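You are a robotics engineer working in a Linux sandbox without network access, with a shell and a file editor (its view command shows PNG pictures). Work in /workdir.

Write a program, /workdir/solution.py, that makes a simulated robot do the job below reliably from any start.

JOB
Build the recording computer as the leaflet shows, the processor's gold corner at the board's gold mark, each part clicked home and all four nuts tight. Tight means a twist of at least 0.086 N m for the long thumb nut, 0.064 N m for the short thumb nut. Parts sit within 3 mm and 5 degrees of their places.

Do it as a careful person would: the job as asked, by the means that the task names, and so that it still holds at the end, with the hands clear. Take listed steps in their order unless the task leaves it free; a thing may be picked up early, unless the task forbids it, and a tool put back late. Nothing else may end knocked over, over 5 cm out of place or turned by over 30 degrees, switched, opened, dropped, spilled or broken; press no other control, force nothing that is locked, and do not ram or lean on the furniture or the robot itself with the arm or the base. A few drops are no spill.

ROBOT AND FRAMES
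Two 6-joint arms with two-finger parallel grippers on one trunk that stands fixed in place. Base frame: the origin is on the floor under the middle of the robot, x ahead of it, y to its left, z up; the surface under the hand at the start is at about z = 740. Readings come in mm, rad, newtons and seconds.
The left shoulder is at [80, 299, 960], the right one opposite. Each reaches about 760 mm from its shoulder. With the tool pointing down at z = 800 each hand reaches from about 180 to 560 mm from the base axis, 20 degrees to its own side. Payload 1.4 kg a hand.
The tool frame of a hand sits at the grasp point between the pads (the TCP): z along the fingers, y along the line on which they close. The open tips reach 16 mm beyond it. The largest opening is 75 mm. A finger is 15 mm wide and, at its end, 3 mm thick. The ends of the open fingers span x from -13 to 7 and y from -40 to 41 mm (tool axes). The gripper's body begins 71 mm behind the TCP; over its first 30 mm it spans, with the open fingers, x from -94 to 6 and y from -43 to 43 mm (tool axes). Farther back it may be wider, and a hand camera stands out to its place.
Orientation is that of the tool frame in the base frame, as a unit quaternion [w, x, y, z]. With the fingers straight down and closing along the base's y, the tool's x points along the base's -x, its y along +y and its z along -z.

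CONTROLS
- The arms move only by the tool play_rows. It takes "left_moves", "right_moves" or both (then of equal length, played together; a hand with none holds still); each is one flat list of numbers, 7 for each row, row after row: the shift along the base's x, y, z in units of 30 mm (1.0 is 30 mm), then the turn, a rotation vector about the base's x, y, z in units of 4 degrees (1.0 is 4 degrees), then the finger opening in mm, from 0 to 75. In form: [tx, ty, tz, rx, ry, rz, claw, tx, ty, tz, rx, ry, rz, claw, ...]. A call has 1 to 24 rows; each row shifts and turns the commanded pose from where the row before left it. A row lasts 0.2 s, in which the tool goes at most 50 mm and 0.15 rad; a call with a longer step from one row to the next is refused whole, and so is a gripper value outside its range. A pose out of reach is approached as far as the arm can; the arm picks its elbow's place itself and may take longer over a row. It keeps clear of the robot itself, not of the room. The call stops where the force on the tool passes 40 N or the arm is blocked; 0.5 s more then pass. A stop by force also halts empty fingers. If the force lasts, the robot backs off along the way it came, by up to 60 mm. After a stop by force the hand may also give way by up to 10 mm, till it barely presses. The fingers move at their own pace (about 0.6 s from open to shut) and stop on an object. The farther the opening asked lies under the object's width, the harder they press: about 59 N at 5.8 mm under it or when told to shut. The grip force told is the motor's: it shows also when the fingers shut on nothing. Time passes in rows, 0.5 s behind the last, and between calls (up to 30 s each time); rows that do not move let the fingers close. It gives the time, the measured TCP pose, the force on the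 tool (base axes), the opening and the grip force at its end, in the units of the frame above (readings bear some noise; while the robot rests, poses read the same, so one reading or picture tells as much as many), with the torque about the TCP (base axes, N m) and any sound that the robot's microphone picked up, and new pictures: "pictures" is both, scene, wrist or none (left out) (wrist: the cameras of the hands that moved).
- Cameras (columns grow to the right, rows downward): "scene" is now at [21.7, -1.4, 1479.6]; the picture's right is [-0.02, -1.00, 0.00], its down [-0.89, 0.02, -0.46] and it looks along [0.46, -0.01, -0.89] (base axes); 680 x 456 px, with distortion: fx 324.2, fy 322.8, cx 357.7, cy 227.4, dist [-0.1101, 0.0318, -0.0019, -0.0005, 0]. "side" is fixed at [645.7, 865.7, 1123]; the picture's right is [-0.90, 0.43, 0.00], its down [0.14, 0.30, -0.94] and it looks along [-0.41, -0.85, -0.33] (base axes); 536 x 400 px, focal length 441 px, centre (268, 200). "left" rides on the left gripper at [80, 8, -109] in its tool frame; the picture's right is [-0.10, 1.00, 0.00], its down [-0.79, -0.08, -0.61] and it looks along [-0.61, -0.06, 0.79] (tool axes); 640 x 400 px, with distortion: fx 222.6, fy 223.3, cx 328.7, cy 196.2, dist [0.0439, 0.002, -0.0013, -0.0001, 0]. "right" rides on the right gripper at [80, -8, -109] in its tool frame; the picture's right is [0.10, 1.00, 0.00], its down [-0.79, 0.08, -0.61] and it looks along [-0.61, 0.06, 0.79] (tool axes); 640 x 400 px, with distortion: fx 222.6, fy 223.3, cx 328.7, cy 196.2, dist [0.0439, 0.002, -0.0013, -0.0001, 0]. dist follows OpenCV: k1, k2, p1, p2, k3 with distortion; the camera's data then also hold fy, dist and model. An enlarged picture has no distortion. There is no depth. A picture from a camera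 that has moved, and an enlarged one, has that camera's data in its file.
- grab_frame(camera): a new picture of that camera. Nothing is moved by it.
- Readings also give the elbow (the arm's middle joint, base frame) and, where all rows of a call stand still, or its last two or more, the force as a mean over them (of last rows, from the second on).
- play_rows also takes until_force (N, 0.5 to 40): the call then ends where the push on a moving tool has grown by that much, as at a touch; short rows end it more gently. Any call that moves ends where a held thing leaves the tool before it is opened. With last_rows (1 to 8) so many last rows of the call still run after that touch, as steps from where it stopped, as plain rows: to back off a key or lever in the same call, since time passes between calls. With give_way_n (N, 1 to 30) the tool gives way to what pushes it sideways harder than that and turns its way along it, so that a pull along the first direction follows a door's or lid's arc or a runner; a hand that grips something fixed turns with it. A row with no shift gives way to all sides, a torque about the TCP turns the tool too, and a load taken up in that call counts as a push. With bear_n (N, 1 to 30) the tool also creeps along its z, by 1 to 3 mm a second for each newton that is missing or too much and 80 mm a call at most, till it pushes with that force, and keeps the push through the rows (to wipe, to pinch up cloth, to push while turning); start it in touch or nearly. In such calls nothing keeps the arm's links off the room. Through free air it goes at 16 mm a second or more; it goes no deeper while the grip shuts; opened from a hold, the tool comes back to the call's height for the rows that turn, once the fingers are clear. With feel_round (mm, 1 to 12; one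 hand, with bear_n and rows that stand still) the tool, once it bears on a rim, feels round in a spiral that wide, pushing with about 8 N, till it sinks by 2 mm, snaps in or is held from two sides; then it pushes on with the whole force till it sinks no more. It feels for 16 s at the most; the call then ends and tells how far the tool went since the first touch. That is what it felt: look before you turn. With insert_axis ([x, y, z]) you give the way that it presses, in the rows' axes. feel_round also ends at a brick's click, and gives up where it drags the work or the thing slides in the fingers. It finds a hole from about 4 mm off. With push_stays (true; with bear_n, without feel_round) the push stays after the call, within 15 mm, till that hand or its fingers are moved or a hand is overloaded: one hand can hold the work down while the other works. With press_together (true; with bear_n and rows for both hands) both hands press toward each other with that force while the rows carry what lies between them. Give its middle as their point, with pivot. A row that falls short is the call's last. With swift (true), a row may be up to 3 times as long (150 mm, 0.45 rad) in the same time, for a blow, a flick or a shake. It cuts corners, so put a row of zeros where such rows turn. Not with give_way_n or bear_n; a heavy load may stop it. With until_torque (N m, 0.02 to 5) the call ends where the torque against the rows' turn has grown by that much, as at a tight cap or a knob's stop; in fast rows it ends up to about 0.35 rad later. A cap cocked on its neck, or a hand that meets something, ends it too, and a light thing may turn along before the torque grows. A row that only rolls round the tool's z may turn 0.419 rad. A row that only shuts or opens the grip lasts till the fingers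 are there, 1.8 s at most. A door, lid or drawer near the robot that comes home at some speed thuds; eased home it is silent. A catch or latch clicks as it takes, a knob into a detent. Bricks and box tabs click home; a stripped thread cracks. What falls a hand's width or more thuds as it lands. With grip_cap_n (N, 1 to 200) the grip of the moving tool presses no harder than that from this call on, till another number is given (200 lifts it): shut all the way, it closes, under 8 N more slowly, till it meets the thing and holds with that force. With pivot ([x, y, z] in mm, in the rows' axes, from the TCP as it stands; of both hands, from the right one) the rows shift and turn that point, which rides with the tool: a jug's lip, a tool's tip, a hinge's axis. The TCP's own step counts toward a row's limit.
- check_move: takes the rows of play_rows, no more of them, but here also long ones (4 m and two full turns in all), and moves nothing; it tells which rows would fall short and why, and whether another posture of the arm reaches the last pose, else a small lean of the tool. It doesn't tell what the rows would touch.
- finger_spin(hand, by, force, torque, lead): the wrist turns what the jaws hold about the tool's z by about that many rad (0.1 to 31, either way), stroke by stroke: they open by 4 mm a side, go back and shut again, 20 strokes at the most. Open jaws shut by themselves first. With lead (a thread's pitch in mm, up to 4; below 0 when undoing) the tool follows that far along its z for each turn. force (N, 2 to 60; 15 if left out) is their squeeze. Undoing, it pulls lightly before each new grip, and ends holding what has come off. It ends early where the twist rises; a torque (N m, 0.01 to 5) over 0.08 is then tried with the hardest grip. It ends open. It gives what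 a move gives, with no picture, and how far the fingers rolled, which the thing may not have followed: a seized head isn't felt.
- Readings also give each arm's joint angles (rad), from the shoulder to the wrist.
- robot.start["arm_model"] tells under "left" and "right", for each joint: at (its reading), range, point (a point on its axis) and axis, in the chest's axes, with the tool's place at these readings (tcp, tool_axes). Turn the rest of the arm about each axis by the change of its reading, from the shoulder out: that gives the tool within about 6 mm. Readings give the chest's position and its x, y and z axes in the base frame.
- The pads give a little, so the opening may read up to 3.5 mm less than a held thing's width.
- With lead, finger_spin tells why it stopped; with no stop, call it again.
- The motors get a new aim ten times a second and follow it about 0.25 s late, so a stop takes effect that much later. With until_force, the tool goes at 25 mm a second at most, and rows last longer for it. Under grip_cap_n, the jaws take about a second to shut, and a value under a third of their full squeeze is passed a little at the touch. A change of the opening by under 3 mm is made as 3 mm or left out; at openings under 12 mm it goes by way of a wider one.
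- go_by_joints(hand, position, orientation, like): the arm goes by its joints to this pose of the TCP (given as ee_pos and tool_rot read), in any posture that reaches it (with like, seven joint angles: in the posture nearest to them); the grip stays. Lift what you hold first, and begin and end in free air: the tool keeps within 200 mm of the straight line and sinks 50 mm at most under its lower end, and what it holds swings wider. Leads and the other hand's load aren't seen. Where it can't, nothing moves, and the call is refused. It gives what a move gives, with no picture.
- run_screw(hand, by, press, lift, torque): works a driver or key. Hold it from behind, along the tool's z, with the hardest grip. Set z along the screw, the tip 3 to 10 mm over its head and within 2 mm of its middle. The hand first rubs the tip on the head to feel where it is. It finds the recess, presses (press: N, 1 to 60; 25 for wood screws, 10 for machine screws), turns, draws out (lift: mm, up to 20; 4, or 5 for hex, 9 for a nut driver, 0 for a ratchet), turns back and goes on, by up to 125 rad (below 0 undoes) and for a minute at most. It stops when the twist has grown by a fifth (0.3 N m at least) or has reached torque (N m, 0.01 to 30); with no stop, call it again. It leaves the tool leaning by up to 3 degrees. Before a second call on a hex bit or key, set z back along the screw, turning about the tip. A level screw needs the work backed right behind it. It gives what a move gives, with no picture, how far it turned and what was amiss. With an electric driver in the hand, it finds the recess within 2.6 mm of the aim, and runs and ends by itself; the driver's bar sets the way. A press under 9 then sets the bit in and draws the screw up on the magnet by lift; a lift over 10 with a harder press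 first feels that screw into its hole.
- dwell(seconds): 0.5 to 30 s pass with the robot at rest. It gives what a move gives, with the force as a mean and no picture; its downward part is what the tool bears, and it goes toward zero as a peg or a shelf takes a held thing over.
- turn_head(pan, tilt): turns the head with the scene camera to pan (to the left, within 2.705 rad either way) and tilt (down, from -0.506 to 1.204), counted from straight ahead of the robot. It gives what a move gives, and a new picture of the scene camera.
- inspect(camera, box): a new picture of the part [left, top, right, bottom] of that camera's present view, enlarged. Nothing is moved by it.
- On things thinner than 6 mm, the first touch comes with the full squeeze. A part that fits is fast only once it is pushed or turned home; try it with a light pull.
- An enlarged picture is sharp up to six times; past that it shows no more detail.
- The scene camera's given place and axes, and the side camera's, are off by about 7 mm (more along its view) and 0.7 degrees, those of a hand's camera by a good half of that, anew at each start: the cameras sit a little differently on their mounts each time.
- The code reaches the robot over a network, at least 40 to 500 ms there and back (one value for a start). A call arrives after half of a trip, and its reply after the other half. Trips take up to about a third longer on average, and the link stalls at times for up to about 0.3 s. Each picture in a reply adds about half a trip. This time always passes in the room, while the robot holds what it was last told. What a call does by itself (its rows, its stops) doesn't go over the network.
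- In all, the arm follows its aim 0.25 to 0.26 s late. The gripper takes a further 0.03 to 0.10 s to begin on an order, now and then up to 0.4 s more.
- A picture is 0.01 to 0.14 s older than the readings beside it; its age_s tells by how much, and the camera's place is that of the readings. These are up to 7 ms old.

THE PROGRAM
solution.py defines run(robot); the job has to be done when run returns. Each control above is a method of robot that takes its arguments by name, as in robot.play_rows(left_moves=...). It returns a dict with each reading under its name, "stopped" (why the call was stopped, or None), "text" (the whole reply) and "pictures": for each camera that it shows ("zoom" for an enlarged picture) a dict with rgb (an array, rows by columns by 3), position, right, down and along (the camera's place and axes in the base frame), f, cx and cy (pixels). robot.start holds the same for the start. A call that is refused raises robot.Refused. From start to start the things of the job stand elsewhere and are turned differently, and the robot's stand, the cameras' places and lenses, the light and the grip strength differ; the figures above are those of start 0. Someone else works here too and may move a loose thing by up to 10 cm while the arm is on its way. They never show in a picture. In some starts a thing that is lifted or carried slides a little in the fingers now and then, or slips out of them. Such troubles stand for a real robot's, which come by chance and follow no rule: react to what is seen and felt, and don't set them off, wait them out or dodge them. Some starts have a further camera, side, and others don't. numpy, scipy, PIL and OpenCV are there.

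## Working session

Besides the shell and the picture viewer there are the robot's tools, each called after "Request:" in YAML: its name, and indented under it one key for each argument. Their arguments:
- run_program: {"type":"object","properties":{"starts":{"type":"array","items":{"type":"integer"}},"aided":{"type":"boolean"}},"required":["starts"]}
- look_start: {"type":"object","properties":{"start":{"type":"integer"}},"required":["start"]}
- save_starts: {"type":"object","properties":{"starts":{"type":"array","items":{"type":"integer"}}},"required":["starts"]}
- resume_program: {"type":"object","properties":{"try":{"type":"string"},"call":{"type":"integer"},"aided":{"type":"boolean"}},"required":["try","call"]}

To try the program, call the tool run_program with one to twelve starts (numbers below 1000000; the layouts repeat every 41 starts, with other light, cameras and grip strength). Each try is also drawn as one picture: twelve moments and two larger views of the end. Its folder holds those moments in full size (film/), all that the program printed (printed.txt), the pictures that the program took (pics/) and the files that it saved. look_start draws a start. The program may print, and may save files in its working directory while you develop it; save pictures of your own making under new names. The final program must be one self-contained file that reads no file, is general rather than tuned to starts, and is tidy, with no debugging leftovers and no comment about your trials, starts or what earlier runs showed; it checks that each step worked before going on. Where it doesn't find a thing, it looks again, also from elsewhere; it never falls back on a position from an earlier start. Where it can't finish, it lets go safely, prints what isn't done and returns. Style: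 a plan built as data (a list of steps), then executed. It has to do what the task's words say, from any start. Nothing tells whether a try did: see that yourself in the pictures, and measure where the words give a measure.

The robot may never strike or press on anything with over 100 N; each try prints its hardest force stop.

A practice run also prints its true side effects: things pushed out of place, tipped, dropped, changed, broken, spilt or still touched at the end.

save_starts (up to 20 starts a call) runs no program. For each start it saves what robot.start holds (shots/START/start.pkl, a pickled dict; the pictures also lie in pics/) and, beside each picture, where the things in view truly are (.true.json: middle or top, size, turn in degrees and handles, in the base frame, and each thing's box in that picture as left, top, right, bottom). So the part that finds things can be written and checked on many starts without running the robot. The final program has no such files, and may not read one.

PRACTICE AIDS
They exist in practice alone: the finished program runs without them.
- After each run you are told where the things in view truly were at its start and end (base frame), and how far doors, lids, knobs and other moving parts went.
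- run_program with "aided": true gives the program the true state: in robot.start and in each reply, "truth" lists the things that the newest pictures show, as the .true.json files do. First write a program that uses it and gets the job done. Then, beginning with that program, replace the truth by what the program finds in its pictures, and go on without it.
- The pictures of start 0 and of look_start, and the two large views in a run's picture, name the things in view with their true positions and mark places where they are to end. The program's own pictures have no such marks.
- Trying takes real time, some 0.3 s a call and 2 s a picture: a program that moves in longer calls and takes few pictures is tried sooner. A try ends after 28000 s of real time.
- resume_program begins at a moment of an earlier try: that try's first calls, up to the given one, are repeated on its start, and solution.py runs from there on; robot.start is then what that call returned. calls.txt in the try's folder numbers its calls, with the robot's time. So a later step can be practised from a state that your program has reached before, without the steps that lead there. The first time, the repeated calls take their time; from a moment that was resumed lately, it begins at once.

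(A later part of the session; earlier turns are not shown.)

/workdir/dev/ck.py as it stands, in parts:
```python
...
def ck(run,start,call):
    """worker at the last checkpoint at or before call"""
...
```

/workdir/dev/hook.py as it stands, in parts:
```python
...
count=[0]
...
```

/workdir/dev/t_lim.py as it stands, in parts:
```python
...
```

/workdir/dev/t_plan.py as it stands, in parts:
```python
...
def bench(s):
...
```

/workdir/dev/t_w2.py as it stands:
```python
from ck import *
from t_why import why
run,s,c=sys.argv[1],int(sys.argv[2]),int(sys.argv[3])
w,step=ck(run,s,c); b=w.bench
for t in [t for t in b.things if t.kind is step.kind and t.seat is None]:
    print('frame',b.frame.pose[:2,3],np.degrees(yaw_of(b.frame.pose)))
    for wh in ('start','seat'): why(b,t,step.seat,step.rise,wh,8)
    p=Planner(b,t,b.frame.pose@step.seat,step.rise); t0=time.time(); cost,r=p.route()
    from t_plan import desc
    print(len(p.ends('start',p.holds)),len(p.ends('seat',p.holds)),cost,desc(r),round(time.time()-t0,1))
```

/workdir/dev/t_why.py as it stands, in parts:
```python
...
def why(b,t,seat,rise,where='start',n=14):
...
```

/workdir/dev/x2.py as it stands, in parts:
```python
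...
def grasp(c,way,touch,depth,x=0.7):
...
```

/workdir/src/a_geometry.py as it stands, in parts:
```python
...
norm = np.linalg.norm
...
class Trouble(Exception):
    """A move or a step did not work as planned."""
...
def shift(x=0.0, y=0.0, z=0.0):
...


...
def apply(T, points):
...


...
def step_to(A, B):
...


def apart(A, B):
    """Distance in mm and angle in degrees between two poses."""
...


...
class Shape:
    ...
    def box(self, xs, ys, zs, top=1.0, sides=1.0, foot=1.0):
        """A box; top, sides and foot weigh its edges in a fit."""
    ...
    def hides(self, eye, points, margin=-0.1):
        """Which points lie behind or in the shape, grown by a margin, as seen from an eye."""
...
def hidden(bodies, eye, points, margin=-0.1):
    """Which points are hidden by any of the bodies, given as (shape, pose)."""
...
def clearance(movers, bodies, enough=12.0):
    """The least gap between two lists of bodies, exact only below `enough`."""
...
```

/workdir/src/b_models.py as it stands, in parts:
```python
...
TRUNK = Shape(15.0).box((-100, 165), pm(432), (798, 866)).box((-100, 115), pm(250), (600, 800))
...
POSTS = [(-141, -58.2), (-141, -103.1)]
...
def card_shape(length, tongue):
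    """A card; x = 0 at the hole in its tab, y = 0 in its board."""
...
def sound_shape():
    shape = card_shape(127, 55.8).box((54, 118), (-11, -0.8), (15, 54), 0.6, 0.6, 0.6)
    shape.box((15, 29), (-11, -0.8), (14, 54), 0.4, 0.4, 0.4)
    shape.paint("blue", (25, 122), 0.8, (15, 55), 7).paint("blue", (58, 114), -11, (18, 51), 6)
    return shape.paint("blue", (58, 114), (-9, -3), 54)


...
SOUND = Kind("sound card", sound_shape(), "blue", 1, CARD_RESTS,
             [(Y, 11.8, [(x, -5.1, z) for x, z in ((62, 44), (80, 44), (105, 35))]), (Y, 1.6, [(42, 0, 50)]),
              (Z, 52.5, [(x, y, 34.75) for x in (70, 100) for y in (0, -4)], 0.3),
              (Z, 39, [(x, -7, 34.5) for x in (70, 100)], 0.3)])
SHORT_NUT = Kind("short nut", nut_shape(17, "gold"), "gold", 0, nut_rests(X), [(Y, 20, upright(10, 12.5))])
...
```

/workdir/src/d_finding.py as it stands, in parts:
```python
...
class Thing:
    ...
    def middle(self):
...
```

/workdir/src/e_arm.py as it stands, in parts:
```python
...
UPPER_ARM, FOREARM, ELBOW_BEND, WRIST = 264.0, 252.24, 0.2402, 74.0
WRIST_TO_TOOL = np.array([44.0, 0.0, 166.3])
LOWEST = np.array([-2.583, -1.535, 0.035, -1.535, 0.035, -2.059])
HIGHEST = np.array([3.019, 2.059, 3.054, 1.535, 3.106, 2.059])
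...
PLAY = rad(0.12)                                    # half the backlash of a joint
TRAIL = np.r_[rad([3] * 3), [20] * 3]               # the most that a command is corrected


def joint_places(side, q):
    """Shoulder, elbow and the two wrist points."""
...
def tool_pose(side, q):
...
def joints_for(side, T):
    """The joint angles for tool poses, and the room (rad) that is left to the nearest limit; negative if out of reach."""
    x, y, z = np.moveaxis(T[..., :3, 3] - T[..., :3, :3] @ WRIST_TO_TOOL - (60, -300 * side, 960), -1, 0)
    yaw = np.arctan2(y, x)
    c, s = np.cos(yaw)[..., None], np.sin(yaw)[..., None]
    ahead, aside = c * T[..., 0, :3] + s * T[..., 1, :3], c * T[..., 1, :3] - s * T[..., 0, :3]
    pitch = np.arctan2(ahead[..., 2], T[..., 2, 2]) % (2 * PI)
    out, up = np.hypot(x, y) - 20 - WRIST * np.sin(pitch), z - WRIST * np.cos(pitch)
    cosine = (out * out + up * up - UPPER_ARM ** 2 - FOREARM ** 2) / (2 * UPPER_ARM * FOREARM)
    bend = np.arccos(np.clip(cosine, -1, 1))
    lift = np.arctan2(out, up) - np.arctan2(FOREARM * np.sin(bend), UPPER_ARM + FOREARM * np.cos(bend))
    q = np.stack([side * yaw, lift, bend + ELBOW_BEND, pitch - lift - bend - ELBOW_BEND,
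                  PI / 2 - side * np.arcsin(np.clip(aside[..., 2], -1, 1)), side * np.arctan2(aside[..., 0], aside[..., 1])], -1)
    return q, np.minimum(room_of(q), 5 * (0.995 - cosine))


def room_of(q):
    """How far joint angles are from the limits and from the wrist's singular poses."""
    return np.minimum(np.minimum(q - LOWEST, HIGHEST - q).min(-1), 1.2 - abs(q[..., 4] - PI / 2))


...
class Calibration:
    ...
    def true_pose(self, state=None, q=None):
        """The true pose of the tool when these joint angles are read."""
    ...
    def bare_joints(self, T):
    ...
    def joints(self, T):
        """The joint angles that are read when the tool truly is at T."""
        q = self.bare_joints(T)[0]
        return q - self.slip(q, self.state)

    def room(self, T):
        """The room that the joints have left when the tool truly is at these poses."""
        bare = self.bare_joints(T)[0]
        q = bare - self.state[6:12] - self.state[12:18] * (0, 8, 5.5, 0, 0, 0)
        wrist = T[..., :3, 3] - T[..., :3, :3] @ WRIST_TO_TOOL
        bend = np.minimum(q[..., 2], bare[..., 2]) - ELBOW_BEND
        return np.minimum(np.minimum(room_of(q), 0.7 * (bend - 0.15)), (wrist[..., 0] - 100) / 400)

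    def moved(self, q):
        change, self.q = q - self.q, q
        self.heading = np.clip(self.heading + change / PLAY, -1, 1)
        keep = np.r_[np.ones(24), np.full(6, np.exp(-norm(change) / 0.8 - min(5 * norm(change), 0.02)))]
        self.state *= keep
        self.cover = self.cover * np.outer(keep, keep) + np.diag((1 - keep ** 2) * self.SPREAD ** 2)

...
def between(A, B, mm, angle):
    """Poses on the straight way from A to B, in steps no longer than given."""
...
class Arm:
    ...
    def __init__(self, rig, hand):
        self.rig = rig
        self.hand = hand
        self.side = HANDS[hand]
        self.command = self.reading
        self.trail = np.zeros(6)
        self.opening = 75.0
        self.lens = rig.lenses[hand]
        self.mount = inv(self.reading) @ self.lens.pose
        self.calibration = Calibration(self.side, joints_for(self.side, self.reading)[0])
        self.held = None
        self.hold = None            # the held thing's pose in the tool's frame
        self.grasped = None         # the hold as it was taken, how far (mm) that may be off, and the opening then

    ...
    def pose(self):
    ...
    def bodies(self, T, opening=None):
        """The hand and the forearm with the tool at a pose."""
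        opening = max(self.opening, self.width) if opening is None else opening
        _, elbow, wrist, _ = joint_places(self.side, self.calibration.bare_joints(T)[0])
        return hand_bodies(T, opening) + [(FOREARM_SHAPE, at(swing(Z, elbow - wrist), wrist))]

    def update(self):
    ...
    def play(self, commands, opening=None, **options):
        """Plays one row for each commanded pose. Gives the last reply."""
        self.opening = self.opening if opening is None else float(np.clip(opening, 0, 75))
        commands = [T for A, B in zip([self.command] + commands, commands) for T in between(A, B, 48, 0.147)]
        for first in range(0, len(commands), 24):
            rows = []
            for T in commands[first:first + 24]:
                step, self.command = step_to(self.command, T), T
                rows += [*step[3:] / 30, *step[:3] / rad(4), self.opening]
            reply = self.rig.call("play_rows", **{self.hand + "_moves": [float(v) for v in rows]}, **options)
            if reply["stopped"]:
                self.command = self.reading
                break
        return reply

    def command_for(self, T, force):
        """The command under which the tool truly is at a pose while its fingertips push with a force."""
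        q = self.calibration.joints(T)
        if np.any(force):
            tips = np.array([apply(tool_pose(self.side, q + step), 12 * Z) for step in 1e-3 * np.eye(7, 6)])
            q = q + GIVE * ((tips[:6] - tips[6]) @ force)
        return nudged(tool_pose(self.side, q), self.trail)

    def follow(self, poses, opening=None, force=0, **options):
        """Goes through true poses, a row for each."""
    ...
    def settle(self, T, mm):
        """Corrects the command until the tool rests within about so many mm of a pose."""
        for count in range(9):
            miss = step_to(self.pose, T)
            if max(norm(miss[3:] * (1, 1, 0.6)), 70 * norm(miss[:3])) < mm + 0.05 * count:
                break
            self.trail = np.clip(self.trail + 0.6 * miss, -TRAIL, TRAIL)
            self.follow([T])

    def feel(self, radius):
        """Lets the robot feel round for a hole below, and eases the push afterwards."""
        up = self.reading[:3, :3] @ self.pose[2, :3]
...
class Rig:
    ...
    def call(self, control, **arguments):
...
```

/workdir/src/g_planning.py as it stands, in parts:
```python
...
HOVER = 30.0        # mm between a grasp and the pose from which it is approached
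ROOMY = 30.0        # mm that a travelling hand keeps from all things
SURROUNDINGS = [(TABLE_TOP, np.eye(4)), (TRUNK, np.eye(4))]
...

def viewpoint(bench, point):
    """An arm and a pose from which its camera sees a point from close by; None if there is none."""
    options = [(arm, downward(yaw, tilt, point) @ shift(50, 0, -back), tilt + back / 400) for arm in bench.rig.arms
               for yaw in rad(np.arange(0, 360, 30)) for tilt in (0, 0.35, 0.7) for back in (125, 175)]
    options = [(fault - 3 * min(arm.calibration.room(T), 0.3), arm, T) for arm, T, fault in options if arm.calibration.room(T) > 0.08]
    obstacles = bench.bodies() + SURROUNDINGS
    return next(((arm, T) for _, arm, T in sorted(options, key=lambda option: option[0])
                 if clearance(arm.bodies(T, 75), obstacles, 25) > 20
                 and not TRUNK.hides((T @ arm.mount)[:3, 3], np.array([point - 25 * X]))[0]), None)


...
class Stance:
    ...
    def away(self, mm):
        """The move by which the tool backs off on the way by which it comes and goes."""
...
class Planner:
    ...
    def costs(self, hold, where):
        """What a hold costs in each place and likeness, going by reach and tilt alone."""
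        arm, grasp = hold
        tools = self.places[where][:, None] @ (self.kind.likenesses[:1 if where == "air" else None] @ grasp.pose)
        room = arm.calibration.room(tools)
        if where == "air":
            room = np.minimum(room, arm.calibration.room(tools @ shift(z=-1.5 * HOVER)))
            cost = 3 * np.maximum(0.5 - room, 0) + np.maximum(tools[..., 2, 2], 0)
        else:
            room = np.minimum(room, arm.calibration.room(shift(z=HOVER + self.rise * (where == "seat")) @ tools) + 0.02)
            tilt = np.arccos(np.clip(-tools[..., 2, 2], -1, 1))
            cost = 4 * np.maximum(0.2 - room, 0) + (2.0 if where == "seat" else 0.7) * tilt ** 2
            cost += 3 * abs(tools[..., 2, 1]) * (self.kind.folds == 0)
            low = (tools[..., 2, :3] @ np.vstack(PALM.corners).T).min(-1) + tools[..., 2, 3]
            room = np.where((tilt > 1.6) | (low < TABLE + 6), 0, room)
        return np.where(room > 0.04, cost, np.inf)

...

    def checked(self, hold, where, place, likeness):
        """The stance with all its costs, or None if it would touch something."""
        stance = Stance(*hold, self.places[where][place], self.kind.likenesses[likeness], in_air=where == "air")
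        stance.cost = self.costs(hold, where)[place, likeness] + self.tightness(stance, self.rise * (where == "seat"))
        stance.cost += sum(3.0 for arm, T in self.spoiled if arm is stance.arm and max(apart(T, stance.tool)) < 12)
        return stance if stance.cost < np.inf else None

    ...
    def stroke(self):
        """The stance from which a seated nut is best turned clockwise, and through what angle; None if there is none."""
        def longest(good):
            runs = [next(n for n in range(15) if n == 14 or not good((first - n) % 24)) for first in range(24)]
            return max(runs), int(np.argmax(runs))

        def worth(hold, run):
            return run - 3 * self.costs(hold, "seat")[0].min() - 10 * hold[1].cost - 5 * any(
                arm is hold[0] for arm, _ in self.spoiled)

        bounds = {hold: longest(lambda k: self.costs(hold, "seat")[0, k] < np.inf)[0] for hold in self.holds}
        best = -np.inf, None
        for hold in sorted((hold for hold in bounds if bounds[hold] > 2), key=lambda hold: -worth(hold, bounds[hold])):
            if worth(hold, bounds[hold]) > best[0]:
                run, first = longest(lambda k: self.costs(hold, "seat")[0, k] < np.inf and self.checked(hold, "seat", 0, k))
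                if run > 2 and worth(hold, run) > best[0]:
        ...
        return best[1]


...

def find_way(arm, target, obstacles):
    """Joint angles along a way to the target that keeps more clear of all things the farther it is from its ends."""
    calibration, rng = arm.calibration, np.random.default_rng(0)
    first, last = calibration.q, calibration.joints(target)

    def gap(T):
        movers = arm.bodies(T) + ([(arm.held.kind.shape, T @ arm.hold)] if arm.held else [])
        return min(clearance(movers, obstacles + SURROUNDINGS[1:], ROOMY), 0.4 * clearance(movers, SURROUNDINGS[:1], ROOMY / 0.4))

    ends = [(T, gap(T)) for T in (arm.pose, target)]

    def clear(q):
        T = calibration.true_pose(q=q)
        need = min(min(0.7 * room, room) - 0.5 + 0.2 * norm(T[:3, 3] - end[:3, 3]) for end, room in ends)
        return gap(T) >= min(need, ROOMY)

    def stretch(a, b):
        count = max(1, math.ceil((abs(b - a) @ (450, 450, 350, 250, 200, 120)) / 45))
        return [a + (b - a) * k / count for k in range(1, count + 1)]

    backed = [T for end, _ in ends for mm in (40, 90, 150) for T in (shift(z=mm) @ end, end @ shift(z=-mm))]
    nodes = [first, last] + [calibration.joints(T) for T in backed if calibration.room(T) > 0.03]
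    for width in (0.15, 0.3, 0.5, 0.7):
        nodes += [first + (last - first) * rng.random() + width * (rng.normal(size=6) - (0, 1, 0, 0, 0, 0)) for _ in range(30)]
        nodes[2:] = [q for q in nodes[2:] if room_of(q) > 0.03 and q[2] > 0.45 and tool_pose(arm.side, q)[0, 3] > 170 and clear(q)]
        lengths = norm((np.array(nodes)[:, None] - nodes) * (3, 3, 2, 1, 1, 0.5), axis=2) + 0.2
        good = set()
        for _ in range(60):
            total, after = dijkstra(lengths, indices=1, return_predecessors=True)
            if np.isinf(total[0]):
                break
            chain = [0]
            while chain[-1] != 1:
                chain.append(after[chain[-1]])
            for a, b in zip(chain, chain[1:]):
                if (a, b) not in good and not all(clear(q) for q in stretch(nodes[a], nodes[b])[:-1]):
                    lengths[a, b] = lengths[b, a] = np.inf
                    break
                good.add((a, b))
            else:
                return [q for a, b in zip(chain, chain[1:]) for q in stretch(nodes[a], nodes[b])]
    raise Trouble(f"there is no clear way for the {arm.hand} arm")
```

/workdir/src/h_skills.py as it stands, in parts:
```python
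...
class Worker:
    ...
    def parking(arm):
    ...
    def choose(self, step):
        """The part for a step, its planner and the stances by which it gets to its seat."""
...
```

```bash
cd /workdir && cp -r src src_030 && python - <<'E'
import re
def sub(f,a,b,n=1):
    s=open(f).read(); assert s.count(a)>=1,(f,a); open(f,'w').write(s.replace(a,b) if n==0 else s.replace(a,b,n))
f='src/e_arm.py'
sub(f,'''TRAIL = np.r_[rad([3] * 3), [20] * 3]               # the most that a command is corrected
''','''TRAIL = np.r_[rad([3] * 3), [20] * 3]               # the most that a command is corrected
HAND_CORNERS = np.array([(x, y, z) for x, half, z in ((0, 40, 14), (0, 44, -30), (8, 44, -70), (-50, 44, -50), (-96, 44, -70),
                                                      (100, 26, -120)) for y in (-half, 0, half)])
''')
sub(f,'''    """The joint angles for tool poses, and the room (rad) that is left to the nearest limit; negative if out of reach."""''',
 '''    """The joint angles for tool poses; the arm is stretched for those out of reach."""''')
sub(f,'''    q = np.stack([side * yaw, lift, bend + ELBOW_BEND, pitch - lift - bend - ELBOW_BEND,
                  PI / 2 - side * np.arcsin(np.clip(aside[..., 2], -1, 1)), side * np.arctan2(aside[..., 0], aside[..., 1])], -1)
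    return q, np.minimum(room_of(q), 5 * (0.995 - cosine))
''','''    return np.stack([side * yaw, lift, bend + ELBOW_BEND, pitch - lift - bend - ELBOW_BEND,
                     PI / 2 - side * np.arcsin(np.clip(aside[..., 2], -1, 1)), side * np.arctan2(aside[..., 0], aside[..., 1])], -1)
''')
sub(f,'''    """How far joint angles are from the limits and from the wrist's singular poses."""
    return np.minimum(np.minimum(q - LOWEST, HIGHEST - q).min(-1), 1.2 - abs(q[..., 4] - PI / 2))
''','''    """How far joint angles are from the limits and the singular poses, even if the arm has to stretch a few mm more."""
    half = (q[..., 2] - ELBOW_BEND) / 2
    stretch = half - np.arccos(np.minimum(np.cos(half) + 0.007, 1))
    return np.min([np.minimum(q - LOWEST, HIGHEST - q).min(-1), HIGHEST[3] - q[..., 3] - stretch,
                   1.2 - abs(q[..., 4] - PI / 2), 1.4 * half - 0.105], axis=0)


def fold(side, q, T):
    """The gap (mm) between the hand and its own upper arm."""
    out = np.stack([np.cos(q[..., :1]), side * np.sin(q[..., :1]), 0 * q[..., :1]], -1)
    along = out * np.sin(q[..., 1, None, None]) + Z * np.cos(q[..., 1, None, None])
    points = HAND_CORNERS @ np.swapaxes(T[..., :3, :3], -1, -2) + T[..., None, :3, 3] - (60, -300 * side, 960) - 20 * out
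    return norm(points - along * np.clip((points * along).sum(-1, keepdims=True), -60, UPPER_ARM), axis=-1).min(-1) - 45
''')
sub(f,'''        q = self.bare_joints(T)[0]
        return q - self.slip''','''        q = self.bare_joints(T)
        return q - self.slip''')
s=open(f).read(); a=s.index('        bare = self.bare_joints(T)[0]'); b=s.index('    def moved')
s=s[:a]+'''        bare = self.bare_joints(T)
        read = bare - self.state[6:12] - self.state[12:18] * (0, 8, 5.5, 0, 0, 0)
        wrist = T[..., :3, 3] - T[..., :3, :3] @ WRIST_TO_TOOL
        room = np.array(np.min([room_of(read), room_of(bare), (wrist[..., 0] - 100) / 400], axis=0))
        bent = (room > 0) & (bare[..., 2] > 2.1)
        room[bent] = np.minimum(room[bent], fold(self.side, bare[bent], T[bent]) / 200)
        return room[()]

'''+s[b:]
s=s.replace('joints_for(self.side, self.reading)[0]','joints_for(self.side, self.reading)').replace('self.calibration.bare_joints(T)[0]','self.calibration.bare_joints(T)')
a=s.index('        for first in range(0, len(commands), 24):'); b=s.index('    def command_for')
s=s[:a]+'''        for first in range(0, len(commands), 24):
            path = [self.command] + commands[first:first + 24]
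            steps = [step_to(A, B) for A, B in zip(path, path[1:])]
            rows = [float(v) for step in steps for v in (*step[3:] / 30, *step[:3] / rad(4), self.opening)]
            reply = self.rig.call("play_rows", **{self.hand + "_moves": rows}, **options)
            self.command = path[-1]
            if "lies on the row" in reply["text"]:
                path = [T for A, B in zip(path, path[1:]) for T in between(A, B, 0.3, 0.005)]
                self.command = min(path, key=lambda T: sum(apart(T, self.reading)))
            elif reply["stopped"] or "out of reach" in reply["text"] and sum(apart(self.command, self.reading)) > 4:
                self.command, reply["stopped"] = self.reading, reply["stopped"] or "out of reach"
            if reply["stopped"]:
                break
        return reply

'''+s[b:]
s=s.replace('''            self.trail = np.clip(self.trail + 0.6 * miss, -TRAIL, TRAIL)
            self.follow([T])
''','''            self.trail = np.clip(self.trail + 0.6 * miss, -TRAIL, TRAIL)
            if self.follow([T])["stopped"]:
                self.trail = np.zeros(6)
                break
''')
open(f,'w').write(s)
E
grep -n "joints_for\|bare_joints" src/*.py dev/t_plan.py dev/ck.py dev/t_way.py dev/t_w2.py dev/t_lim.py; grep -h "out of reach" runs/030_start*/texts.txt | cut -c1-200; cat dev/t_way.py dev/ck.py dev/t_plan.py
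```

```text
src/e_arm.py:30:def joints_for(side, T):
src/e_arm.py:102:    def bare_joints(self, T):
src/e_arm.py:103:        return joints_for(self.side, inv(nudged(np.eye(4), self.state[:6])) @ T @ inv(nudged(np.eye(4), self.state[18:24])))
src/e_arm.py:107:        q = self.bare_joints(T)
src/e_arm.py:112:        bare = self.bare_joints(T)
src/e_arm.py:168:        self.calibration = Calibration(self.side, joints_for(self.side, self.reading))
src/e_arm.py:191:        _, elbow, wrist, _ = joint_places(self.side, self.calibration.bare_joints(T))
src/e_arm.py:195:        self.calibration.moved(joints_for(self.side, self.reading))
dev/t_lim.py:7:    T=shift(z=30)@st.tool; print(T,cal.joints(T),cal.bare_joints(T)[0],cal.room(T),joint_places(-1,cal.joints(T)))
904 right hand out of reach, approached as far as the arm can: row 1 (row 1: the arm would meet the robot's body; short by 3.0 mm and 0.017 rad)
905 right hand out of reach, approached as far as the arm can: row 1 (row 1: the arm would meet the robot's body; short by 9.0 mm and 0.035 rad)
906 right hand out of reach, approached as far as the arm can: row 1 (row 1: the arm would meet the robot's body; short by 9.0 mm and 0.035 rad)
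907 right hand out of reach, approached as far as the arm can: row 1 (row 1: the arm would meet the robot's body; short by 9.0 mm and 0.035 rad)
908 right hand out of reach, approached as far as the arm can: row 1 (row 1: the arm would meet the robot's body; short by 9.0 mm and 0.035 rad)
909 right hand out of reach, approached as far as the arm can: row 1 (row 1: the arm would meet the robot's body; short by 9.0 mm and 0.035 rad)
910 right hand out of reach, approached as far as the arm can: row 1 (row 1: the arm would meet the robot's body; short by 9.0 mm and 0.035 rad)
911 right hand out of reach, approached as far as the arm can: row 1 (row 1: the arm would meet the robot's body; short by 9.0 mm and 0.035 rad)
912 right hand out of reach, approached as far as the arm can: row 1 (row 1: the arm would meet the robot's body; short by 9.0 mm and 0.035 rad)
913 right hand out of reach, approached as far as the arm can: row 1 (row 1: the arm would meet the robot's body; short by 9.0 mm and 0.035 rad)
119 right hand out of reach, approached as far as the arm can: row 7 (row 7: the arm would meet the robot's body; short by 3.0 mm and 0.035 rad)
120 right hand out of reach, approached as far as the arm can: row 1 (row 1: the arm would meet the robot's body; short by 5.0 mm and 0.052 rad)
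80 right hand out of reach, approached as far as the arm can: row 13 (row 13: joint 4 at its end (1 is at the shoulder); short by 10.0 mm and 0.017 rad)
394 right hand out of reach, approached as far as the arm can: row 9 (row 9: joint 4 at its end (1 is at the shoulder); short by 19.0 mm and 0.07 rad)
396 right hand out of reach, approached as far as the arm can: row 4 (row 4: joint 4 at its end (1 is at the shoulder); short by 13.0 mm and 0.052 rad)
from ck import *
for s,c in ((0,1170),(5,450),(4,1430),(4,630),(4,875),(3,620)):
    w,step=ck('030',s,c); th,pl,st=w.choose(step); arm=st[0].arm
    for a in w.rig.arms: place(a,w.parking(a))
    place(arm,shift(z=30)@st[0].tool); arm.held=th; arm.hold=inv(st[0].tool)@th.pose; arm.opening=0; w.rig.readings[arm.hand+'_grip_width']=st[0].grasp.width; arm.update()
    o=w.other(arm); t=time.time()
    try: r=len(find_way(arm,shift(z=step.rise+30)@st[1].tool,w.bench.bodies(th)+o.bodies(o.pose)))
    except Trouble as e: r=e
    print(s,c,len(st),r,'%.1fs'%(time.time()-t))
from hook import *
from i_job import *
import re
def ck(run,start,call):
    """worker at the last checkpoint at or before call"""
    L=[(int(m[1]),float(m[2]),l) for l in open('/workdir/runs/%s_start%d/log.txt'%(run,start)) if l.startswith('=====') for m in [re.search(r'@(\d+)/(\d+)',l)]]
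    n,t,l=[e for e in L if e[0]<=call][-1]
    t0=os.path.getmtime('/workdir/runs/%s_start%d/log.txt'%(run,start))
    for f in sorted(glob.glob('/workdir/ck/*.pkl'),key=lambda f:abs(os.path.getmtime(f)-t0)):
        if abs(float(os.path.basename(f).split('_')[0])-t)<0.6:
            (w,left),m=load(f,None)
            if m==n: print(l.strip()); return w,PLAN[-left]
def place(arm,T):
    q=arm.calibration.joints(T); R=tool_pose(arm.side,q)
    arm.rig.readings[arm.hand+'_ee_pos']=R[:3,3]; arm.rig.readings[arm.hand+'_tool_rot']=np.roll(Rotation.from_matrix(R[:3,:3]).as_quat(),1); arm.update()
from hook import *
from g_planning import *
import b_models as M
class Fake:
    def __init__(s): s.start=pickle.load(open('/workdir/shots/0/start.pkl','rb'))
K={v.name:v for k,v in vars(M).items() if isinstance(v,Kind)}
STEPS=[(PROCESSOR,shift(0,50,31.4),3),(HEAT_SINK,shift(0,50,36.6),17)]+[(LONG_NUT,shift(x,y,43.3),14) for x,y in STUDS]+[(FAN,shift(0,50,73),5)]+[(MEMORY,shift(x,y,26.5),6) for x,y in MEMORY_SLOTS]+[(CHIP_COOLER,shift(82,-82,26.4),5),(GRAPHICS,shift(*POSTS[0],29),11),(SOUND,shift(*POSTS[1],29),11)]+[(SHORT_NUT,shift(x,y,92),10) for x,y in POSTS]+[(DRIVE,shift(x,y,13)@turn(Z*PI),20) for x,y in BAYS]
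def tilt(s): return int(round(np.degrees(np.arccos(np.clip(-s.tool[2,2],-1,1)))))
def desc(r): return ' '.join('%s%s%d'%(s.arm.hand[0].upper(),'a' if s.in_air else '',tilt(s)) for s in r) if r else 'NONE'
def bench(s):
    b=Bench(Rig(Fake()),[]); b.things=[Thing(K[n],T,K[n].rests[i]) for n,T,i in pickle.load(open('/workdir/dev/found%d.pkl'%s,'rb'))]; b.frame=b.things[0]; b.rim=ConvexHull(np.vstack([t.middle[None] for t in b.things]+[apply(b.frame.pose,FRAME.shape.corners[0]*.9)])[:,:2]).equations; return b
if __name__=='__main__':
  for s in eval(sys.argv[1]):
    b=bench(s); done=[]; out=[]; t00=time.time()
    for kind,seat,rise in STEPS:
        c=[t for t in b.things if t.kind is kind and t not in done]
        if not c: out.append(kind.name[:3]+' ?'); continue
        t=c[0]; t0=time.time(); p=Planner(b,t,b.frame.pose@seat,rise); cost,r=p.route()
        out.append('%s %s (%.1f%s)'%(kind.name[:3],desc(r),cost,'' if r else ' %d/%d'%(len(p.ends('start',p.holds)),len(p.ends('seat',p.holds))))+(' %.0fs'%(time.time()-t0) if time.time()-t0>5 else '')); t.pose=b.frame.pose@seat; done.append(t)
        if kind.folds==0: k=Planner(b,t,t.pose,0).stroke(); out[-1]+=' tw '+('%s/%.0f'%(desc([k[0]]),np.degrees(k[1])) if k else 'NONE')
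    print(s,b.frame.pose[:2,3].round(),round(np.degrees(yaw_of(b.frame.pose))),'%.0fs'%(time.time()-t00),' | '.join(out),flush=True)
```

```bash
cd /workdir && python - <<'E'
def sub(f,a,b):
    s=open(f).read(); assert s.count(a)==1,(f,a,s.count(a)); open(f,'w').write(s.replace(a,b))
f='src/g_planning.py'
s=open(f).read(); a=s.index('def find_way')
s=s[:a]+'''def find_way(arm, target, obstacles):
    """Joint angles along a way to the target that keeps more clear of all things the farther it is from its ends."""
    calibration, rng = arm.calibration, np.random.default_rng(0)
    first, last = calibration.q, calibration.joints(target)

    @functools.cache
    def place_and_gap(*q):
        T = calibration.true_pose(q=np.array(q))
        movers = arm.bodies(T) + ([(arm.held.kind.shape, T @ arm.hold)] if arm.held else [])
        gap = min(clearance(movers, obstacles + SURROUNDINGS[1:], ROOMY), 0.4 * clearance(movers, SURROUNDINGS[:1], ROOMY / 0.4))
        return T[:3, 3], min(gap, 3 * fold(arm.side, np.array(q), T))

    def clear(q, roomy, rate):
        place, gap = place_and_gap(*q)
        ends = [place_and_gap(*end) for end in (first, last)]
        return gap >= min(roomy, *(min(0.7 * room, room) - 0.5 + rate * norm((place - end) * (1, 1, 0.15)) for end, room in ends))

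    def stretch(a, b):
        count = max(1, math.ceil((abs(b - a) @ (450, 450, 350, 250, 200, 120)) / 45))
        return [a + (b - a) * k / count for k in range(1, count + 1)]

    def slowed(way):
        """The way with more steps where it is narrow."""
        counts = [1 + int(min(place_and_gap(*a)[1], place_and_gap(*b)[1]) < 16) for a, b in zip(way, way[1:])]
        return [a + (b - a) * (k + 1) / count for a, b, count in zip(way, way[1:], counts) for k in range(count)]

    backed = [T for end in (arm.pose, target) for mm in (40, 90, 150) for T in (shift(z=mm) @ end, end @ shift(z=-mm))]
    candidates = [calibration.joints(T) for T in backed if calibration.room(T) > 0.02]
    for width, *need in ((0.15, ROOMY, 0.2), (0.3, 24, 0.15), (0.5, 18, 0.1), (0.7, 12, 0.05)):
        candidates += [first + (last - first) * rng.random() + width * (rng.normal(size=6) - (0, 1, 0, 0, 0, 0)) for _ in range(30)]
        nodes = [first, last] + [q for q in candidates if room_of(q) > 0.02 and tool_pose(arm.side, q)[0, 3] > 150 and clear(q, *need)]
        lengths = norm((np.array(nodes)[:, None] - nodes) * (3, 3, 2, 1, 1, 0.5), axis=2) + 0.2
        for _ in range(60):
            total, after = dijkstra(lengths, indices=1, return_predecessors=True)
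            if np.isinf(total[0]):
                break
            chain = [0]
            while chain[-1] != 1:
                chain.append(after[chain[-1]])
            legs = list(zip(chain, chain[1:]))
            blocked = next(((a, b) for a, b in legs if not all(clear(q, *need) for q in stretch(nodes[a], nodes[b])[:-1])), None)
            if not blocked:
                return slowed([first] + [q for a, b in legs for q in stretch(nodes[a], nodes[b])])
            lengths[blocked] = lengths[blocked[::-1]] = np.inf
    raise Trouble(f"there is no clear way for the {arm.hand} arm")
'''
open(f,'w').write(s)
sub(f,'''def viewpoint(bench, point):
    """An arm and a pose from which its camera sees a point from close by; None if there is none."""''','''def viewpoint(bench, point, *but):
    """An arm and a pose from which its camera sees a point, or the things there, from close by; None if there is none."""''')
sub(f,'''    obstacles = bench.bodies() + SURROUNDINGS
    return next(((arm, T) for _, arm, T in sorted(options, key=lambda option: option[0])
                 if clearance(arm.bodies(T, 75), obstacles, 25) > 20
                 and not TRUNK.hides((T @ arm.mount)[:3, 3], np.array([point - 25 * X]))[0]), None)
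''','''    obstacles, screens = bench.bodies() + SURROUNDINGS, SURROUNDINGS[1:] + (bench.bodies(*but) if but else [])
    return next(((arm, T) for _, arm, T in sorted(options, key=lambda option: option[0])
                 if clearance(arm.bodies(T, 75), obstacles, 25) > 20
                 and not hidden(screens, (T @ arm.mount)[:3, 3], np.array([point if but else point - 25 * X]))[0]), None)
''')
sub(f,'''            cost = 4 * np.maximum(0.2 - room, 0) + (2.0 if where == "seat" else 0.7) * tilt ** 2
''','''            cost = 5 * np.maximum(0.2 - room, 0) + (0.7 if where != "seat" else 2.0 if self.kind.folds else 5.0) * tilt ** 2
''')
sub(f,'''    def checked(self, hold, where, place, likeness):''','''    def blindness(self, stance):
        """What it costs that other things hide the part from the hand's camera."""
        wire = self.kind.shape.wire
        points = apply(stance.place, wire[np.linspace(0, len(wire) - 1, 60).astype(int)])
        points = points[points[:, 2] >= np.median(points[:, 2]) - 1]
        eye = (stance.away(0.7 * HOVER) @ stance.tool @ stance.arm.mount)[:3, 3]
        return 12 * max(hidden(self.obstacles[1:], eye, points).mean() - 0.3, 0) ** 2 / 0.49

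    def checked(self, hold, where, place, likeness):''')
sub(f,'''        stance.cost += sum(3.0 for arm, T''','''        stance.cost += self.blindness(stance) if where in ("start", "table") and stance.cost < np.inf else 0
        stance.cost += sum(3.0 for arm, T''')
sub(f,'''        def worth(hold, run):''','''        def roomy(hold):
            return hold[0].calibration.room(self.places["seat"] @ self.kind.likenesses @ hold[1].pose) > 0.1

        def worth(hold, run):''')
sub(f,'''        bounds = {hold: longest(lambda k: self.costs(hold, "seat")[0, k] < np.inf)[0] for hold in self.holds}
''','''        free = {hold: roomy(hold) & np.isfinite(self.costs(hold, "seat")[0]) for hold in self.holds}
        bounds = {hold: longest(lambda k: free[hold][k])[0] for hold in self.holds}
''')
sub(f,'''longest(lambda k: self.costs(hold, "seat")[0, k] < np.inf and self.checked(hold, "seat", 0, k))''','''longest(lambda k: free[hold][k] and self.checked(hold, "seat", 0, k))''')
f='src/b_models.py'
sub(f,'''shape = card_shape(127, 55.8).box((54, 118), (-11, -0.8), (15, 54), 0.6, 0.6, 0.6)''','''shape = card_shape(127, 55.8).box((54, 118), (-11, -0.8), (13.5, 56), 0.6, 0.6, 0.6)''')
sub(f,'''(58, 114), (-9, -3), 54)''','''(58, 114), (-9, -3), 56)''')
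sub(f,'''[(Y, 11.8, [(x, -5.1, z) for x, z in ((62, 44), (80, 44), (105, 35))]), (Y, 1.6, [(42, 0, 50)]),''',
'''[(Y, 11.8, [(x, -5.1, z) for x, z in ((62, 44), (80, 44), (105, 44), (62, 26), (105, 26))]),
              (Y, 1.6, [(42, 0, z) for z in (50, 56, 18)]),''')
sub(f,'''(Z, 39, [(x, -7, 34.5) for x in (70, 100)], 0.3)''','''(Z, 42.5, [(x, -7, 34.75) for x in (70, 100)], 0.3)''')
E
cd dev && sed -i 's/,((0,1170/XX/' t_way.py && python t_way.py 2>&1 | tail -14; (python t_plan.py "[0,1,2,3,4,5,6]" > /tmp/p1.txt 2>&1 &  python t_plan.py "[7,8,9,10,11,12,14]" > /tmp/p2.txt 2>&1; wait); cat /tmp/p1.txt /tmp/p2.txt
```

```text
===== click in drive 1 @1164/2086 cpu190
0 1170 2 26 0.7s
===== click in the fan @446/898 cpu78
5 450 2 there is no clear way for the right arm 1.3s
===== click in drive 2 @1418/2683 cpu338
4 1430 2 25 3.8s
===== click in memory stick 2 @622/1106 cpu113
4 630 2 31 2.2s
===== click in the graphics card @861/1561 cpu228
4 875 6 39 0.4s
===== click in memory stick 1 @533/911 cpu105
3 620 2 38 2.0s
0 [383.  60.] -89 35s pro R15 R15 (1.2) | hea R15 R15 (0.2) | lon L0 L0 (0.1) tw L0/195 | lon R0 R0 (0.0) tw L15/195 | fan R15 R15 (0.5) | mem L16 L15 (2.0) | mem L15 L15 (2.0) | mem L1 L0 (1.7) | mem L15 L15 (1.9) | chi R30 R30 (0.7) | gra L2 L0 (0.0) | sou L0 L0 (0.0) | sho R30 R30 (1.6) tw L0/195 | sho R30 R30 (1.6) tw L0/195 | dri R1 R0 (4.7) | dri R0 R0 (0.0)
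1 [466.  40.] -97 47s pro R30 R30 (2.3) | hea R45 R45 (1.7) | lon L15 L15 (0.4) tw L15/150 | lon R15 R15 (0.4) tw R30/135 | fan R30 R30 (1.1) | mem L15 L15 (2.0) | mem L30 L30 (2.5) | mem L15 L15 (1.9) | mem L30 L30 (2.5) | chi R45 R45 (1.7) | gra L1 La39 Ra57 Ra48 La70 L0 (8.2) 17s | sou L0 L0 (0.0) | sho L30 L30 (1.6) tw L0/195 | sho R30 R30 (1.9) tw L0/195 | dri R15 R15 (4.7) | dri R15 R15 (0.2)
2 [312. 148.] -94 36s pro R30 R30 (2.1) | hea R30 R30 (0.7) | lon L0 L0 (0.0) tw L0/195 | lon L0 L0 (0.0) tw L0/195 | fan R15 R15 (0.9) | mem L15 L15 (2.0) | mem L15 L15 (2.0) | mem L15 L15 (1.9) | mem L15 L15 (1.9) | chi R0 R0 (0.0) | gra L0 L0 (0.0) | sou L40 La33 Ra46 R30 (5.6) | sho L30 L30 (1.6) tw L0/195 | sho L15 L15 (0.6) tw L15/195 | dri R15 R15 (2.8) | dri R0 R0 (0.0)
3 [326. 134.] -4 41s pro R15 R15 (0.6) | hea R30 R30 (0.7) | lon R15 R15 (0.4) tw L0/195 | lon L0 L0 (0.0) tw L0/195 | fan R30 R30 (1.0) | mem L2 L0 (2.1) | mem L15 L15 (2.0) | mem L3 L0 (1.7) | mem L3 L0 (1.7) | chi R15 R15 (0.2) | gra L2 L0 (0.0) | sou L0 L0 (1.0) | sho R0 R0 (0.0) tw L0/60 | sho ? | dri R45 R45 (1.7) | dri R60 R60 (3.0)
4 [401.  57.] 180 66s pro R0 R0 (0.3) | hea R0 R0 (0.0) | lon R0 R0 (0.0) tw L15/195 | lon R15 R15 (0.4) tw L0/195 | fan R15 R15 (0.4) | mem L15 L15 (2.0) | mem L16 L15 (2.0) | mem L16 L15 (2.5) | mem L16 L15 (1.9) | chi R15 R15 (0.2) | gra L44 La87 Ra40 Ra53 La40 L0 (8.2) 30s | sou L0 L0 (0.0) | sho R0 R0 L15 L15 (2.4) tw L15/105 | sho R15 R15 L15 L15 (2.5) tw L15/150 | dri R0 R0 (0.0) | dri R0 R0 (0.0)
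5 [400. 152.] 13 40s pro R45 R45 (3.2) | hea R45 R45 (1.7) | lon L0 L0 (0.0) tw L0/195 | lon L0 L0 (0.0) tw L0/195 | fan R45 R45 (2.0) | mem L4 L0 (2.1) | mem L4 L0 (2.1) | mem L1 L0 (1.7) | mem L4 L0 (1.7) | chi L0 L0 (0.1) | gra L30 La86 Ra50 R30 (6.3) | sou L39 La42 Ra69 R30 (5.2) | sho R15 R15 (0.4) tw L0/195 | sho R0 R0 (0.0) tw L0/195 | dri R60 Ra31 La58 L15 (6.3) | dri R60 Ra31 La58 L15 (6.3)
6 [403. 153.] 174 61s pro R0 R0 L0 L0 (2.6) | hea L15 L15 (0.2) | lon L0 L0 (0.0) tw L0/195 | lon R18 R60 L0 L0 (3.1) tw L0/195 | fan R15 R15 (0.9) | mem L15 L15 (2.0) | mem L16 L15 (2.0) | mem L5 L0 (1.7) | mem L4 L0 (1.7) | chi R15 R15 L0 L0 (2.1) | gra L15 La45 Ra40 Ra86 La40 L0 (9.0) 20s | sou L0 L0 (0.0) | sho L30 L30 (1.6) tw L15/165 | sho R0 R0 L15 L15 (2.6) tw L15/150 | dri R15 R15 (0.2) | dri R0 R0 (4.5)
7 [450.  94.] -4 78s pro R45 R45 (2.6) | hea R45 R45 (1.7) | lon L0 L0 (0.0) tw L0/195 | lon L0 L0 (0.0) tw L15/195 | fan R45 R45 (2.2) | mem L15 L15 (2.5) | mem L15 L15 (2.5) | mem L15 L15 (1.9) | mem L30 L30 (2.5) | chi R30 R30 (0.7) | gra L0 L0 (0.0) | sou NONE (inf 0/53) | sho R0 R0 (0.0) tw L0/195 | sho R30 R60 (6.7) tw L0/195 | dri R30 Ra47 La85 La88 Ra77 R75 (13.4) 25s | dri NONE (inf 32/2) 21s
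8 [442. -33.] -87 39s pro R30 R30 (2.4) | hea R15 R15 (0.2) | lon R15 R15 (0.5) tw L15/150 | lon R0 R0 (0.0) tw R15/195 | fan R15 R15 (0.4) | mem L15 L15 (2.0) | mem L45 L45 (3.4) | mem L15 L15 (2.3) | mem L45 L45 (3.5) | chi R0 R0 (0.0) | gra L1 L0 (0.0) | sou L0 L0 (0.0) | sho R15 R15 (0.4) tw L0/195 | sho R45 R30 R45 R45 (7.6) tw L0/195 | dri R60 Ra50 La74 L60 (7.6) 8s | dri R30 R30 (0.7)
9 [409.   7.] -1 44s pro R15 R15 (1.4) | hea R15 R15 (0.2) | lon R0 R0 (0.0) tw L0/195 | lon R15 R15 (0.6) tw L15/195 | fan R15 R15 (0.4) | mem L3 L0 (2.1) | mem L15 L15 (2.5) | mem L3 L0 (1.7) | mem L15 L15 (1.9) | chi R0 R0 (0.0) | gra L0 L0 (0.0) | sou L19 La38 Ra62 R30 (5.9) | sho R45 R30 L45 L45 (8.3) 7s tw L0/195 | sho R0 R0 (0.0) tw L0/195 | dri R60 R60 (3.0) | dri R60 R60 (3.3)
10 [407.  47.] -88 34s pro R15 R15 (1.2) | hea R30 R30 (0.7) | lon L15 L15 (0.6) tw L0/195 | lon R30 R30 (1.7) tw R15/195 | fan R30 R30 (1.1) | mem L15 L15 (2.0) | mem L16 L15 (2.0) | mem L5 L0 (1.7) | mem L15 L15 (2.2) | chi R15 R15 (0.2) | gra L14 La42 Ra79 R15 (6.5) | sou L0 L0 (0.7) | sho R30 R30 (1.6) tw L0/195 | sho R15 R15 (0.7) tw L0/195 | dri R0 R0 (0.1) | dri R1 R0 (0.0)
11 [339. -15.] -86 34s pro R0 R0 (0.3) | hea R0 R0 (0.0) | lon R0 R0 (0.0) tw L0/195 | lon R0 R0 (0.0) tw R0/195 | fan R0 R0 (0.1) | mem L15 L15 (2.0) | mem L15 L15 (2.0) | mem L3 L0 (1.7) | mem L30 L30 (2.5) | chi R15 R15 (0.2) | gra L1 L0 (0.0) | sou L0 L0 (0.0) | sho R0 R0 (0.0) tw L0/195 | sho ? | dri R0 R0 (4.5) | dri R0 R0 (0.0)
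12 [312. 100.] -99 33s pro R15 R15 (1.2) | hea R15 R15 (0.2) | lon L0 L0 (0.0) tw L0/195 | lon R30 R30 (1.7) tw L0/195 | fan R15 R15 (0.4) | mem L15 L15 (2.0) | mem L16 L15 (2.0) | mem L4 L0 (1.7) | mem L3 L0 (1.7) | chi R0 R0 (0.0) | gra L1 L0 (0.0) | sou L12 La45 Ra45 R15 (5.2) | sho R30 R30 (1.9) tw L0/195 | sho ? | dri R0 R0 (4.7) | dri R15 R15 (0.2)
14 [509. 174.] -79 39s pro R45 R45 L0 L0 (5.0) | hea L45 L45 (2.6) | lon L30 L30 (1.6) tw L15/195 | lon L30 L30 (1.6) tw L30/120 | fan R0 R0 L15 L15 (2.3) | mem L16 L15 (2.0) | mem L30 L30 (2.5) | mem L15 L15 (2.1) | mem L30 L30 (2.5) | chi R15 R15 (0.7) | gra L45 L45 R45 Ra41 La60 L0 (7.2) 6s | sou L15 La73 Ra54 Ra62 La57 L15 (7.7) 10s | sho R1 R0 L45 L45 (5.7) tw L0/195 | sho L30 L30 (1.6) tw L0/195 | dri R75 Ra74 La54 L45 (6.7) | dri R45 R45 (1.7)
```

```bash
cd /workdir/dev && cat t_w2.py; cat > t_way2.py <<'E'
from ck import *
w,step=ck('030',5,450); th,pl,st=w.choose(step); arm=st[0].arm
for a in w.rig.arms: place(a,w.parking(a))
place(arm,shift(z=30)@st[0].tool); arm.held=th; arm.hold=inv(st[0].tool)@th.pose; arm.opening=0; w.rig.readings[arm.hand+'_grip_width']=st[0].grasp.width; arm.update()
tgt=shift(z=step.rise+30)@st[1].tool
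c=arm.calibration; q0,q1=c.q,c.joints(tgt); print(q0,q1)
print([(t.kind.name,t.pose[:3,3].round()) for t in w.bench.things[:2]], th.pose[:3,3])
for k in np.linspace(0,1,12):
    q=q0+(q1-q0)*k; T=c.true_pose(q=q); m=arm.bodies(T)+[(th.kind.shape,T@arm.hold)]
    g=[(round(clearance(m,[t.body],30),1),t.kind.name) for t in w.bench.things if t is not th]
    print(T[:3,3].round(),sorted(g)[:2],c.room(T).round(2),clearance(m,SURROUNDINGS[:1],80))
E
python t_way2.py
```

```text
from ck import *
from t_why import why
run,s,c=sys.argv[1],int(sys.argv[2]),int(sys.argv[3])
w,step=ck(run,s,c); b=w.bench
for t in [t for t in b.things if t.kind is step.kind and t.seat is None]:
    print('frame',b.frame.pose[:2,3],np.degrees(yaw_of(b.frame.pose)))
    for wh in ('start','seat'): why(b,t,step.seat,step.rise,wh,8)
    p=Planner(b,t,b.frame.pose@step.seat,step.rise); t0=time.time(); cost,r=p.route()
    from t_plan import desc
    print(len(p.ends('start',p.holds)),len(p.ends('seat',p.holds)),cost,desc(r),round(time.time()-t0,1))
===== click in the fan @446/898 cpu78
[-0.44  0.49  2.12  0.05  0.88 -0.96] [ 0.87  0.95  0.97  0.63  0.95 -0.77]
[('frame', array([400., 152., 740.])), ('leaflet', array([645.,  95., 740.]))] [ 466.06 -387.62  770.05]
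[ 460. -392.  794.] [(30, 'card rack'), (30, 'chip cooler')] 0.52 29.986492698452707
[ 490. -353.  801.] [(np.float64(18.5), 'stand'), (np.float64(26.8), 'drive')] 0.52 36.505021107484936
[ 515. -308.  807.] [(np.float64(-3.3), 'drive'), (np.float64(17.2), 'drive')] 0.53 43.26970483257162
[ 534. -258.  814.] [(np.float64(-4.4), 'drive'), (np.float64(-3.4), 'drive')] 0.54 50.233338323946555
[ 546. -203.  822.] [(np.float64(2.7), 'drive'), (np.float64(20.2), 'drive')] 0.54 57.34974570192526
[ 550. -145.  829.] [(np.float64(-8.2), 'drive'), (np.float64(13.9), 'drive')] 0.55 64.57415807416521
[545. -86. 836.] [(np.float64(4.5), 'drive'), (np.float64(22.8), 'drive')] 0.55 71.86350344928644
[532. -25. 843.] [(30, 'card rack'), (30, 'chip cooler')] 0.56 79.1766056664751
[510.  34. 851.] [(30, 'card rack'), (30, 'chip cooler')] 0.57 80
[478.  91. 858.] [(30, 'card rack'), (30, 'chip cooler')] 0.54 80
[439. 145. 865.] [(np.float64(22.7), 'long nut'), (np.float64(23.1), 'heat sink')] 0.46 80
[391. 193. 872.] [(np.float64(18.1), 'long nut'), (np.float64(18.6), 'long nut')] 0.39 80
```

```bash
cd /workdir && python - <<'E'
def sub(f,a,b):
    s=open(f).read(); assert s.count(a)==1,(f,a,s.count(a)); open(f,'w').write(s.replace(a,b))
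f='src/g_planning.py'
sub(f,'''    candidates = [calibration.joints(T) for T in backed if calibration.room(T) > 0.02]
    for width, *need in ((0.15, ROOMY, 0.2), (0.3, 24, 0.15), (0.5, 18, 0.1), (0.7, 12, 0.05)):
        candidates += [first + (last - first) * rng.random() + width * (rng.normal(size=6) - (0, 1, 0, 0, 0, 0)) for _ in range(30)]
''','''    backed = [calibration.joints(T) for T in backed if calibration.room(T) > 0.02]
    for width, *need in ((0, ROOMY, 0.2), (0.2, ROOMY, 0.2), (0, 20, 0.1), (0.35, 20, 0.1), (0.2, 12, 0.05), (0.5, 12, 0.05), (0.3, 8, 0)):
        candidates = backed + [first + (last - first) * rng.random() + width * (rng.normal(size=6) - (0, 1, 0, 0, 0, 0))
                               for _ in range(30 if width else 0)]
''')
sub(f,'for _ in range(60):','for _ in range(100):')
E
cd dev; python t_way.py 2>&1 | grep -v ==; cat t_why.py; cat > t_w3.py <<'E'
from t_plan import *
from t_why import why
b=bench(7)
for t in b.things:
    if t.kind is SOUND: why(b,t,shift(*POSTS[1],29),11,'start',10)
print([(t.kind.name,t.middle.round()) for t in b.things])
E
python t_w3.py
```

```text
0 1170 2 38 0.5s
5 450 2 38 0.3s
4 1430 2 30 2.2s
4 630 2 32 1.0s
4 875 6 40 0.2s
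3 620 2 44 1.2s
from t_plan import *
def why(b,t,seat,rise,where='start',n=14):
    p=Planner(b,t,b.frame.pose@seat,rise); out=[]
    names={id(x.kind.shape):x.kind.name for x in b.things}; names[id(TABLE_TOP)]='table'; names[id(TRUNK)]='trunk'
    for h in p.holds:
        c=p.costs(h,where)[0]
        for k in np.flatnonzero(np.isfinite(c)):
            s=Stance(*h,p.places[where][0],t.kind.likenesses[k]); worst=[]
            for mm in (0,15,30+rise*(where=='seat')):
                B=s.arm.bodies(s.away(mm)@s.tool,opening_for(s.grasp,3))
                for i,m in enumerate(B):
                    for o in p.obstacles: worst.append((clearance([m],[o],12)-(5 if i>1 else -0.8*(mm==0)),['f','f','palm','arm'][i],names[id(o[0])],mm))
            w=min(worst); out.append((round(w[0],1),s.arm.hand[0],tilt(s),round(float(s.arm.calibration.room(s.tool)),2),s.grasp.width,s.grasp.pose[:3,3].round(),*w[1:]))
    out.sort(key=lambda e:-e[0]); print(len(out),t.middle.round(),t.pose[:3,2].round(2)); [print('  ',*o) for o in out[:n]]
if __name__=='__main__':
    for s,i in eval(sys.argv[1]):
        b=bench(s); kind,seat,rise=STEPS[i]; t=[t for t in b.things if t.kind is kind][0]; print(s,kind.name); why(b,t,seat,rise,*sys.argv[2:3],n=7)
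31 [276. 424. 748.] [ 0.95 -0.15  0.28]
   -0.6 l 17 0.33 42.5 [ 69. -19.  35.] f card rack 0
   -1.1 l 17 0.12 42.5 [101. -19.  35.] f card rack 0
   -1.2 l 17 0.32 42.5 [ 99. -19.  35.] f table 0
   -1.4 l 20 0.36 42.5 [ 66. -18.  35.] f card rack 0
   -1.5 l 25 0.25 42.5 [ 72. -19.  35.] f card rack 0
   -1.5 l 20 0.35 42.5 [ 96. -18.  35.] f table 0
   -1.7 l 25 0.11 42.5 [ 74. -18.  35.] f card rack 0
   -2.1 l 25 0.1 42.5 [104. -18.  35.] f table 0
   -2.4 l 25 0.18 42.5 [102. -19.  35.] f table 0
   -3.5 l 17 0.33 52.5 [ 69. -16.  35.] f table 0
[('frame', array([468.,  93., 795.])), ('leaflet', array([809.,  33., 900.])), ('sound card', array([276., 424., 748.])), ('memory stick', array([537., 404., 766.])), ('memory stick', array([550., 372., 766.])), ('memory stick', array([562., 343., 766.])), ('memory stick', array([574., 314., 766.])), ('chip cooler', array([ 468., -466.,  751.])), ('fan', array([ 542., -113.,  750.])), ('graphics card', array([385., 373., 779.])), ('heat sink', array([ 435., -199.,  761.])), ('processor', array([ 557., -263.,  769.])), ('drive', array([ 582., -308.,  795.])), ('drive', array([ 600., -339.,  795.])), ('short nut', array([ 336., -259.,  749.])), ('short nut', array([ 385., -319.,  750.])), ('long nut', array([307., -78., 763.])), ('long nut', array([ 304., -146.,  763.])), ('memory rack', array([556., 359., 747.])), ('stand', array([ 574., -294.,  749.])), ('card rack', array([358., 356., 748.])), ('pin board', array([ 341., -313.,  750.]))]
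```

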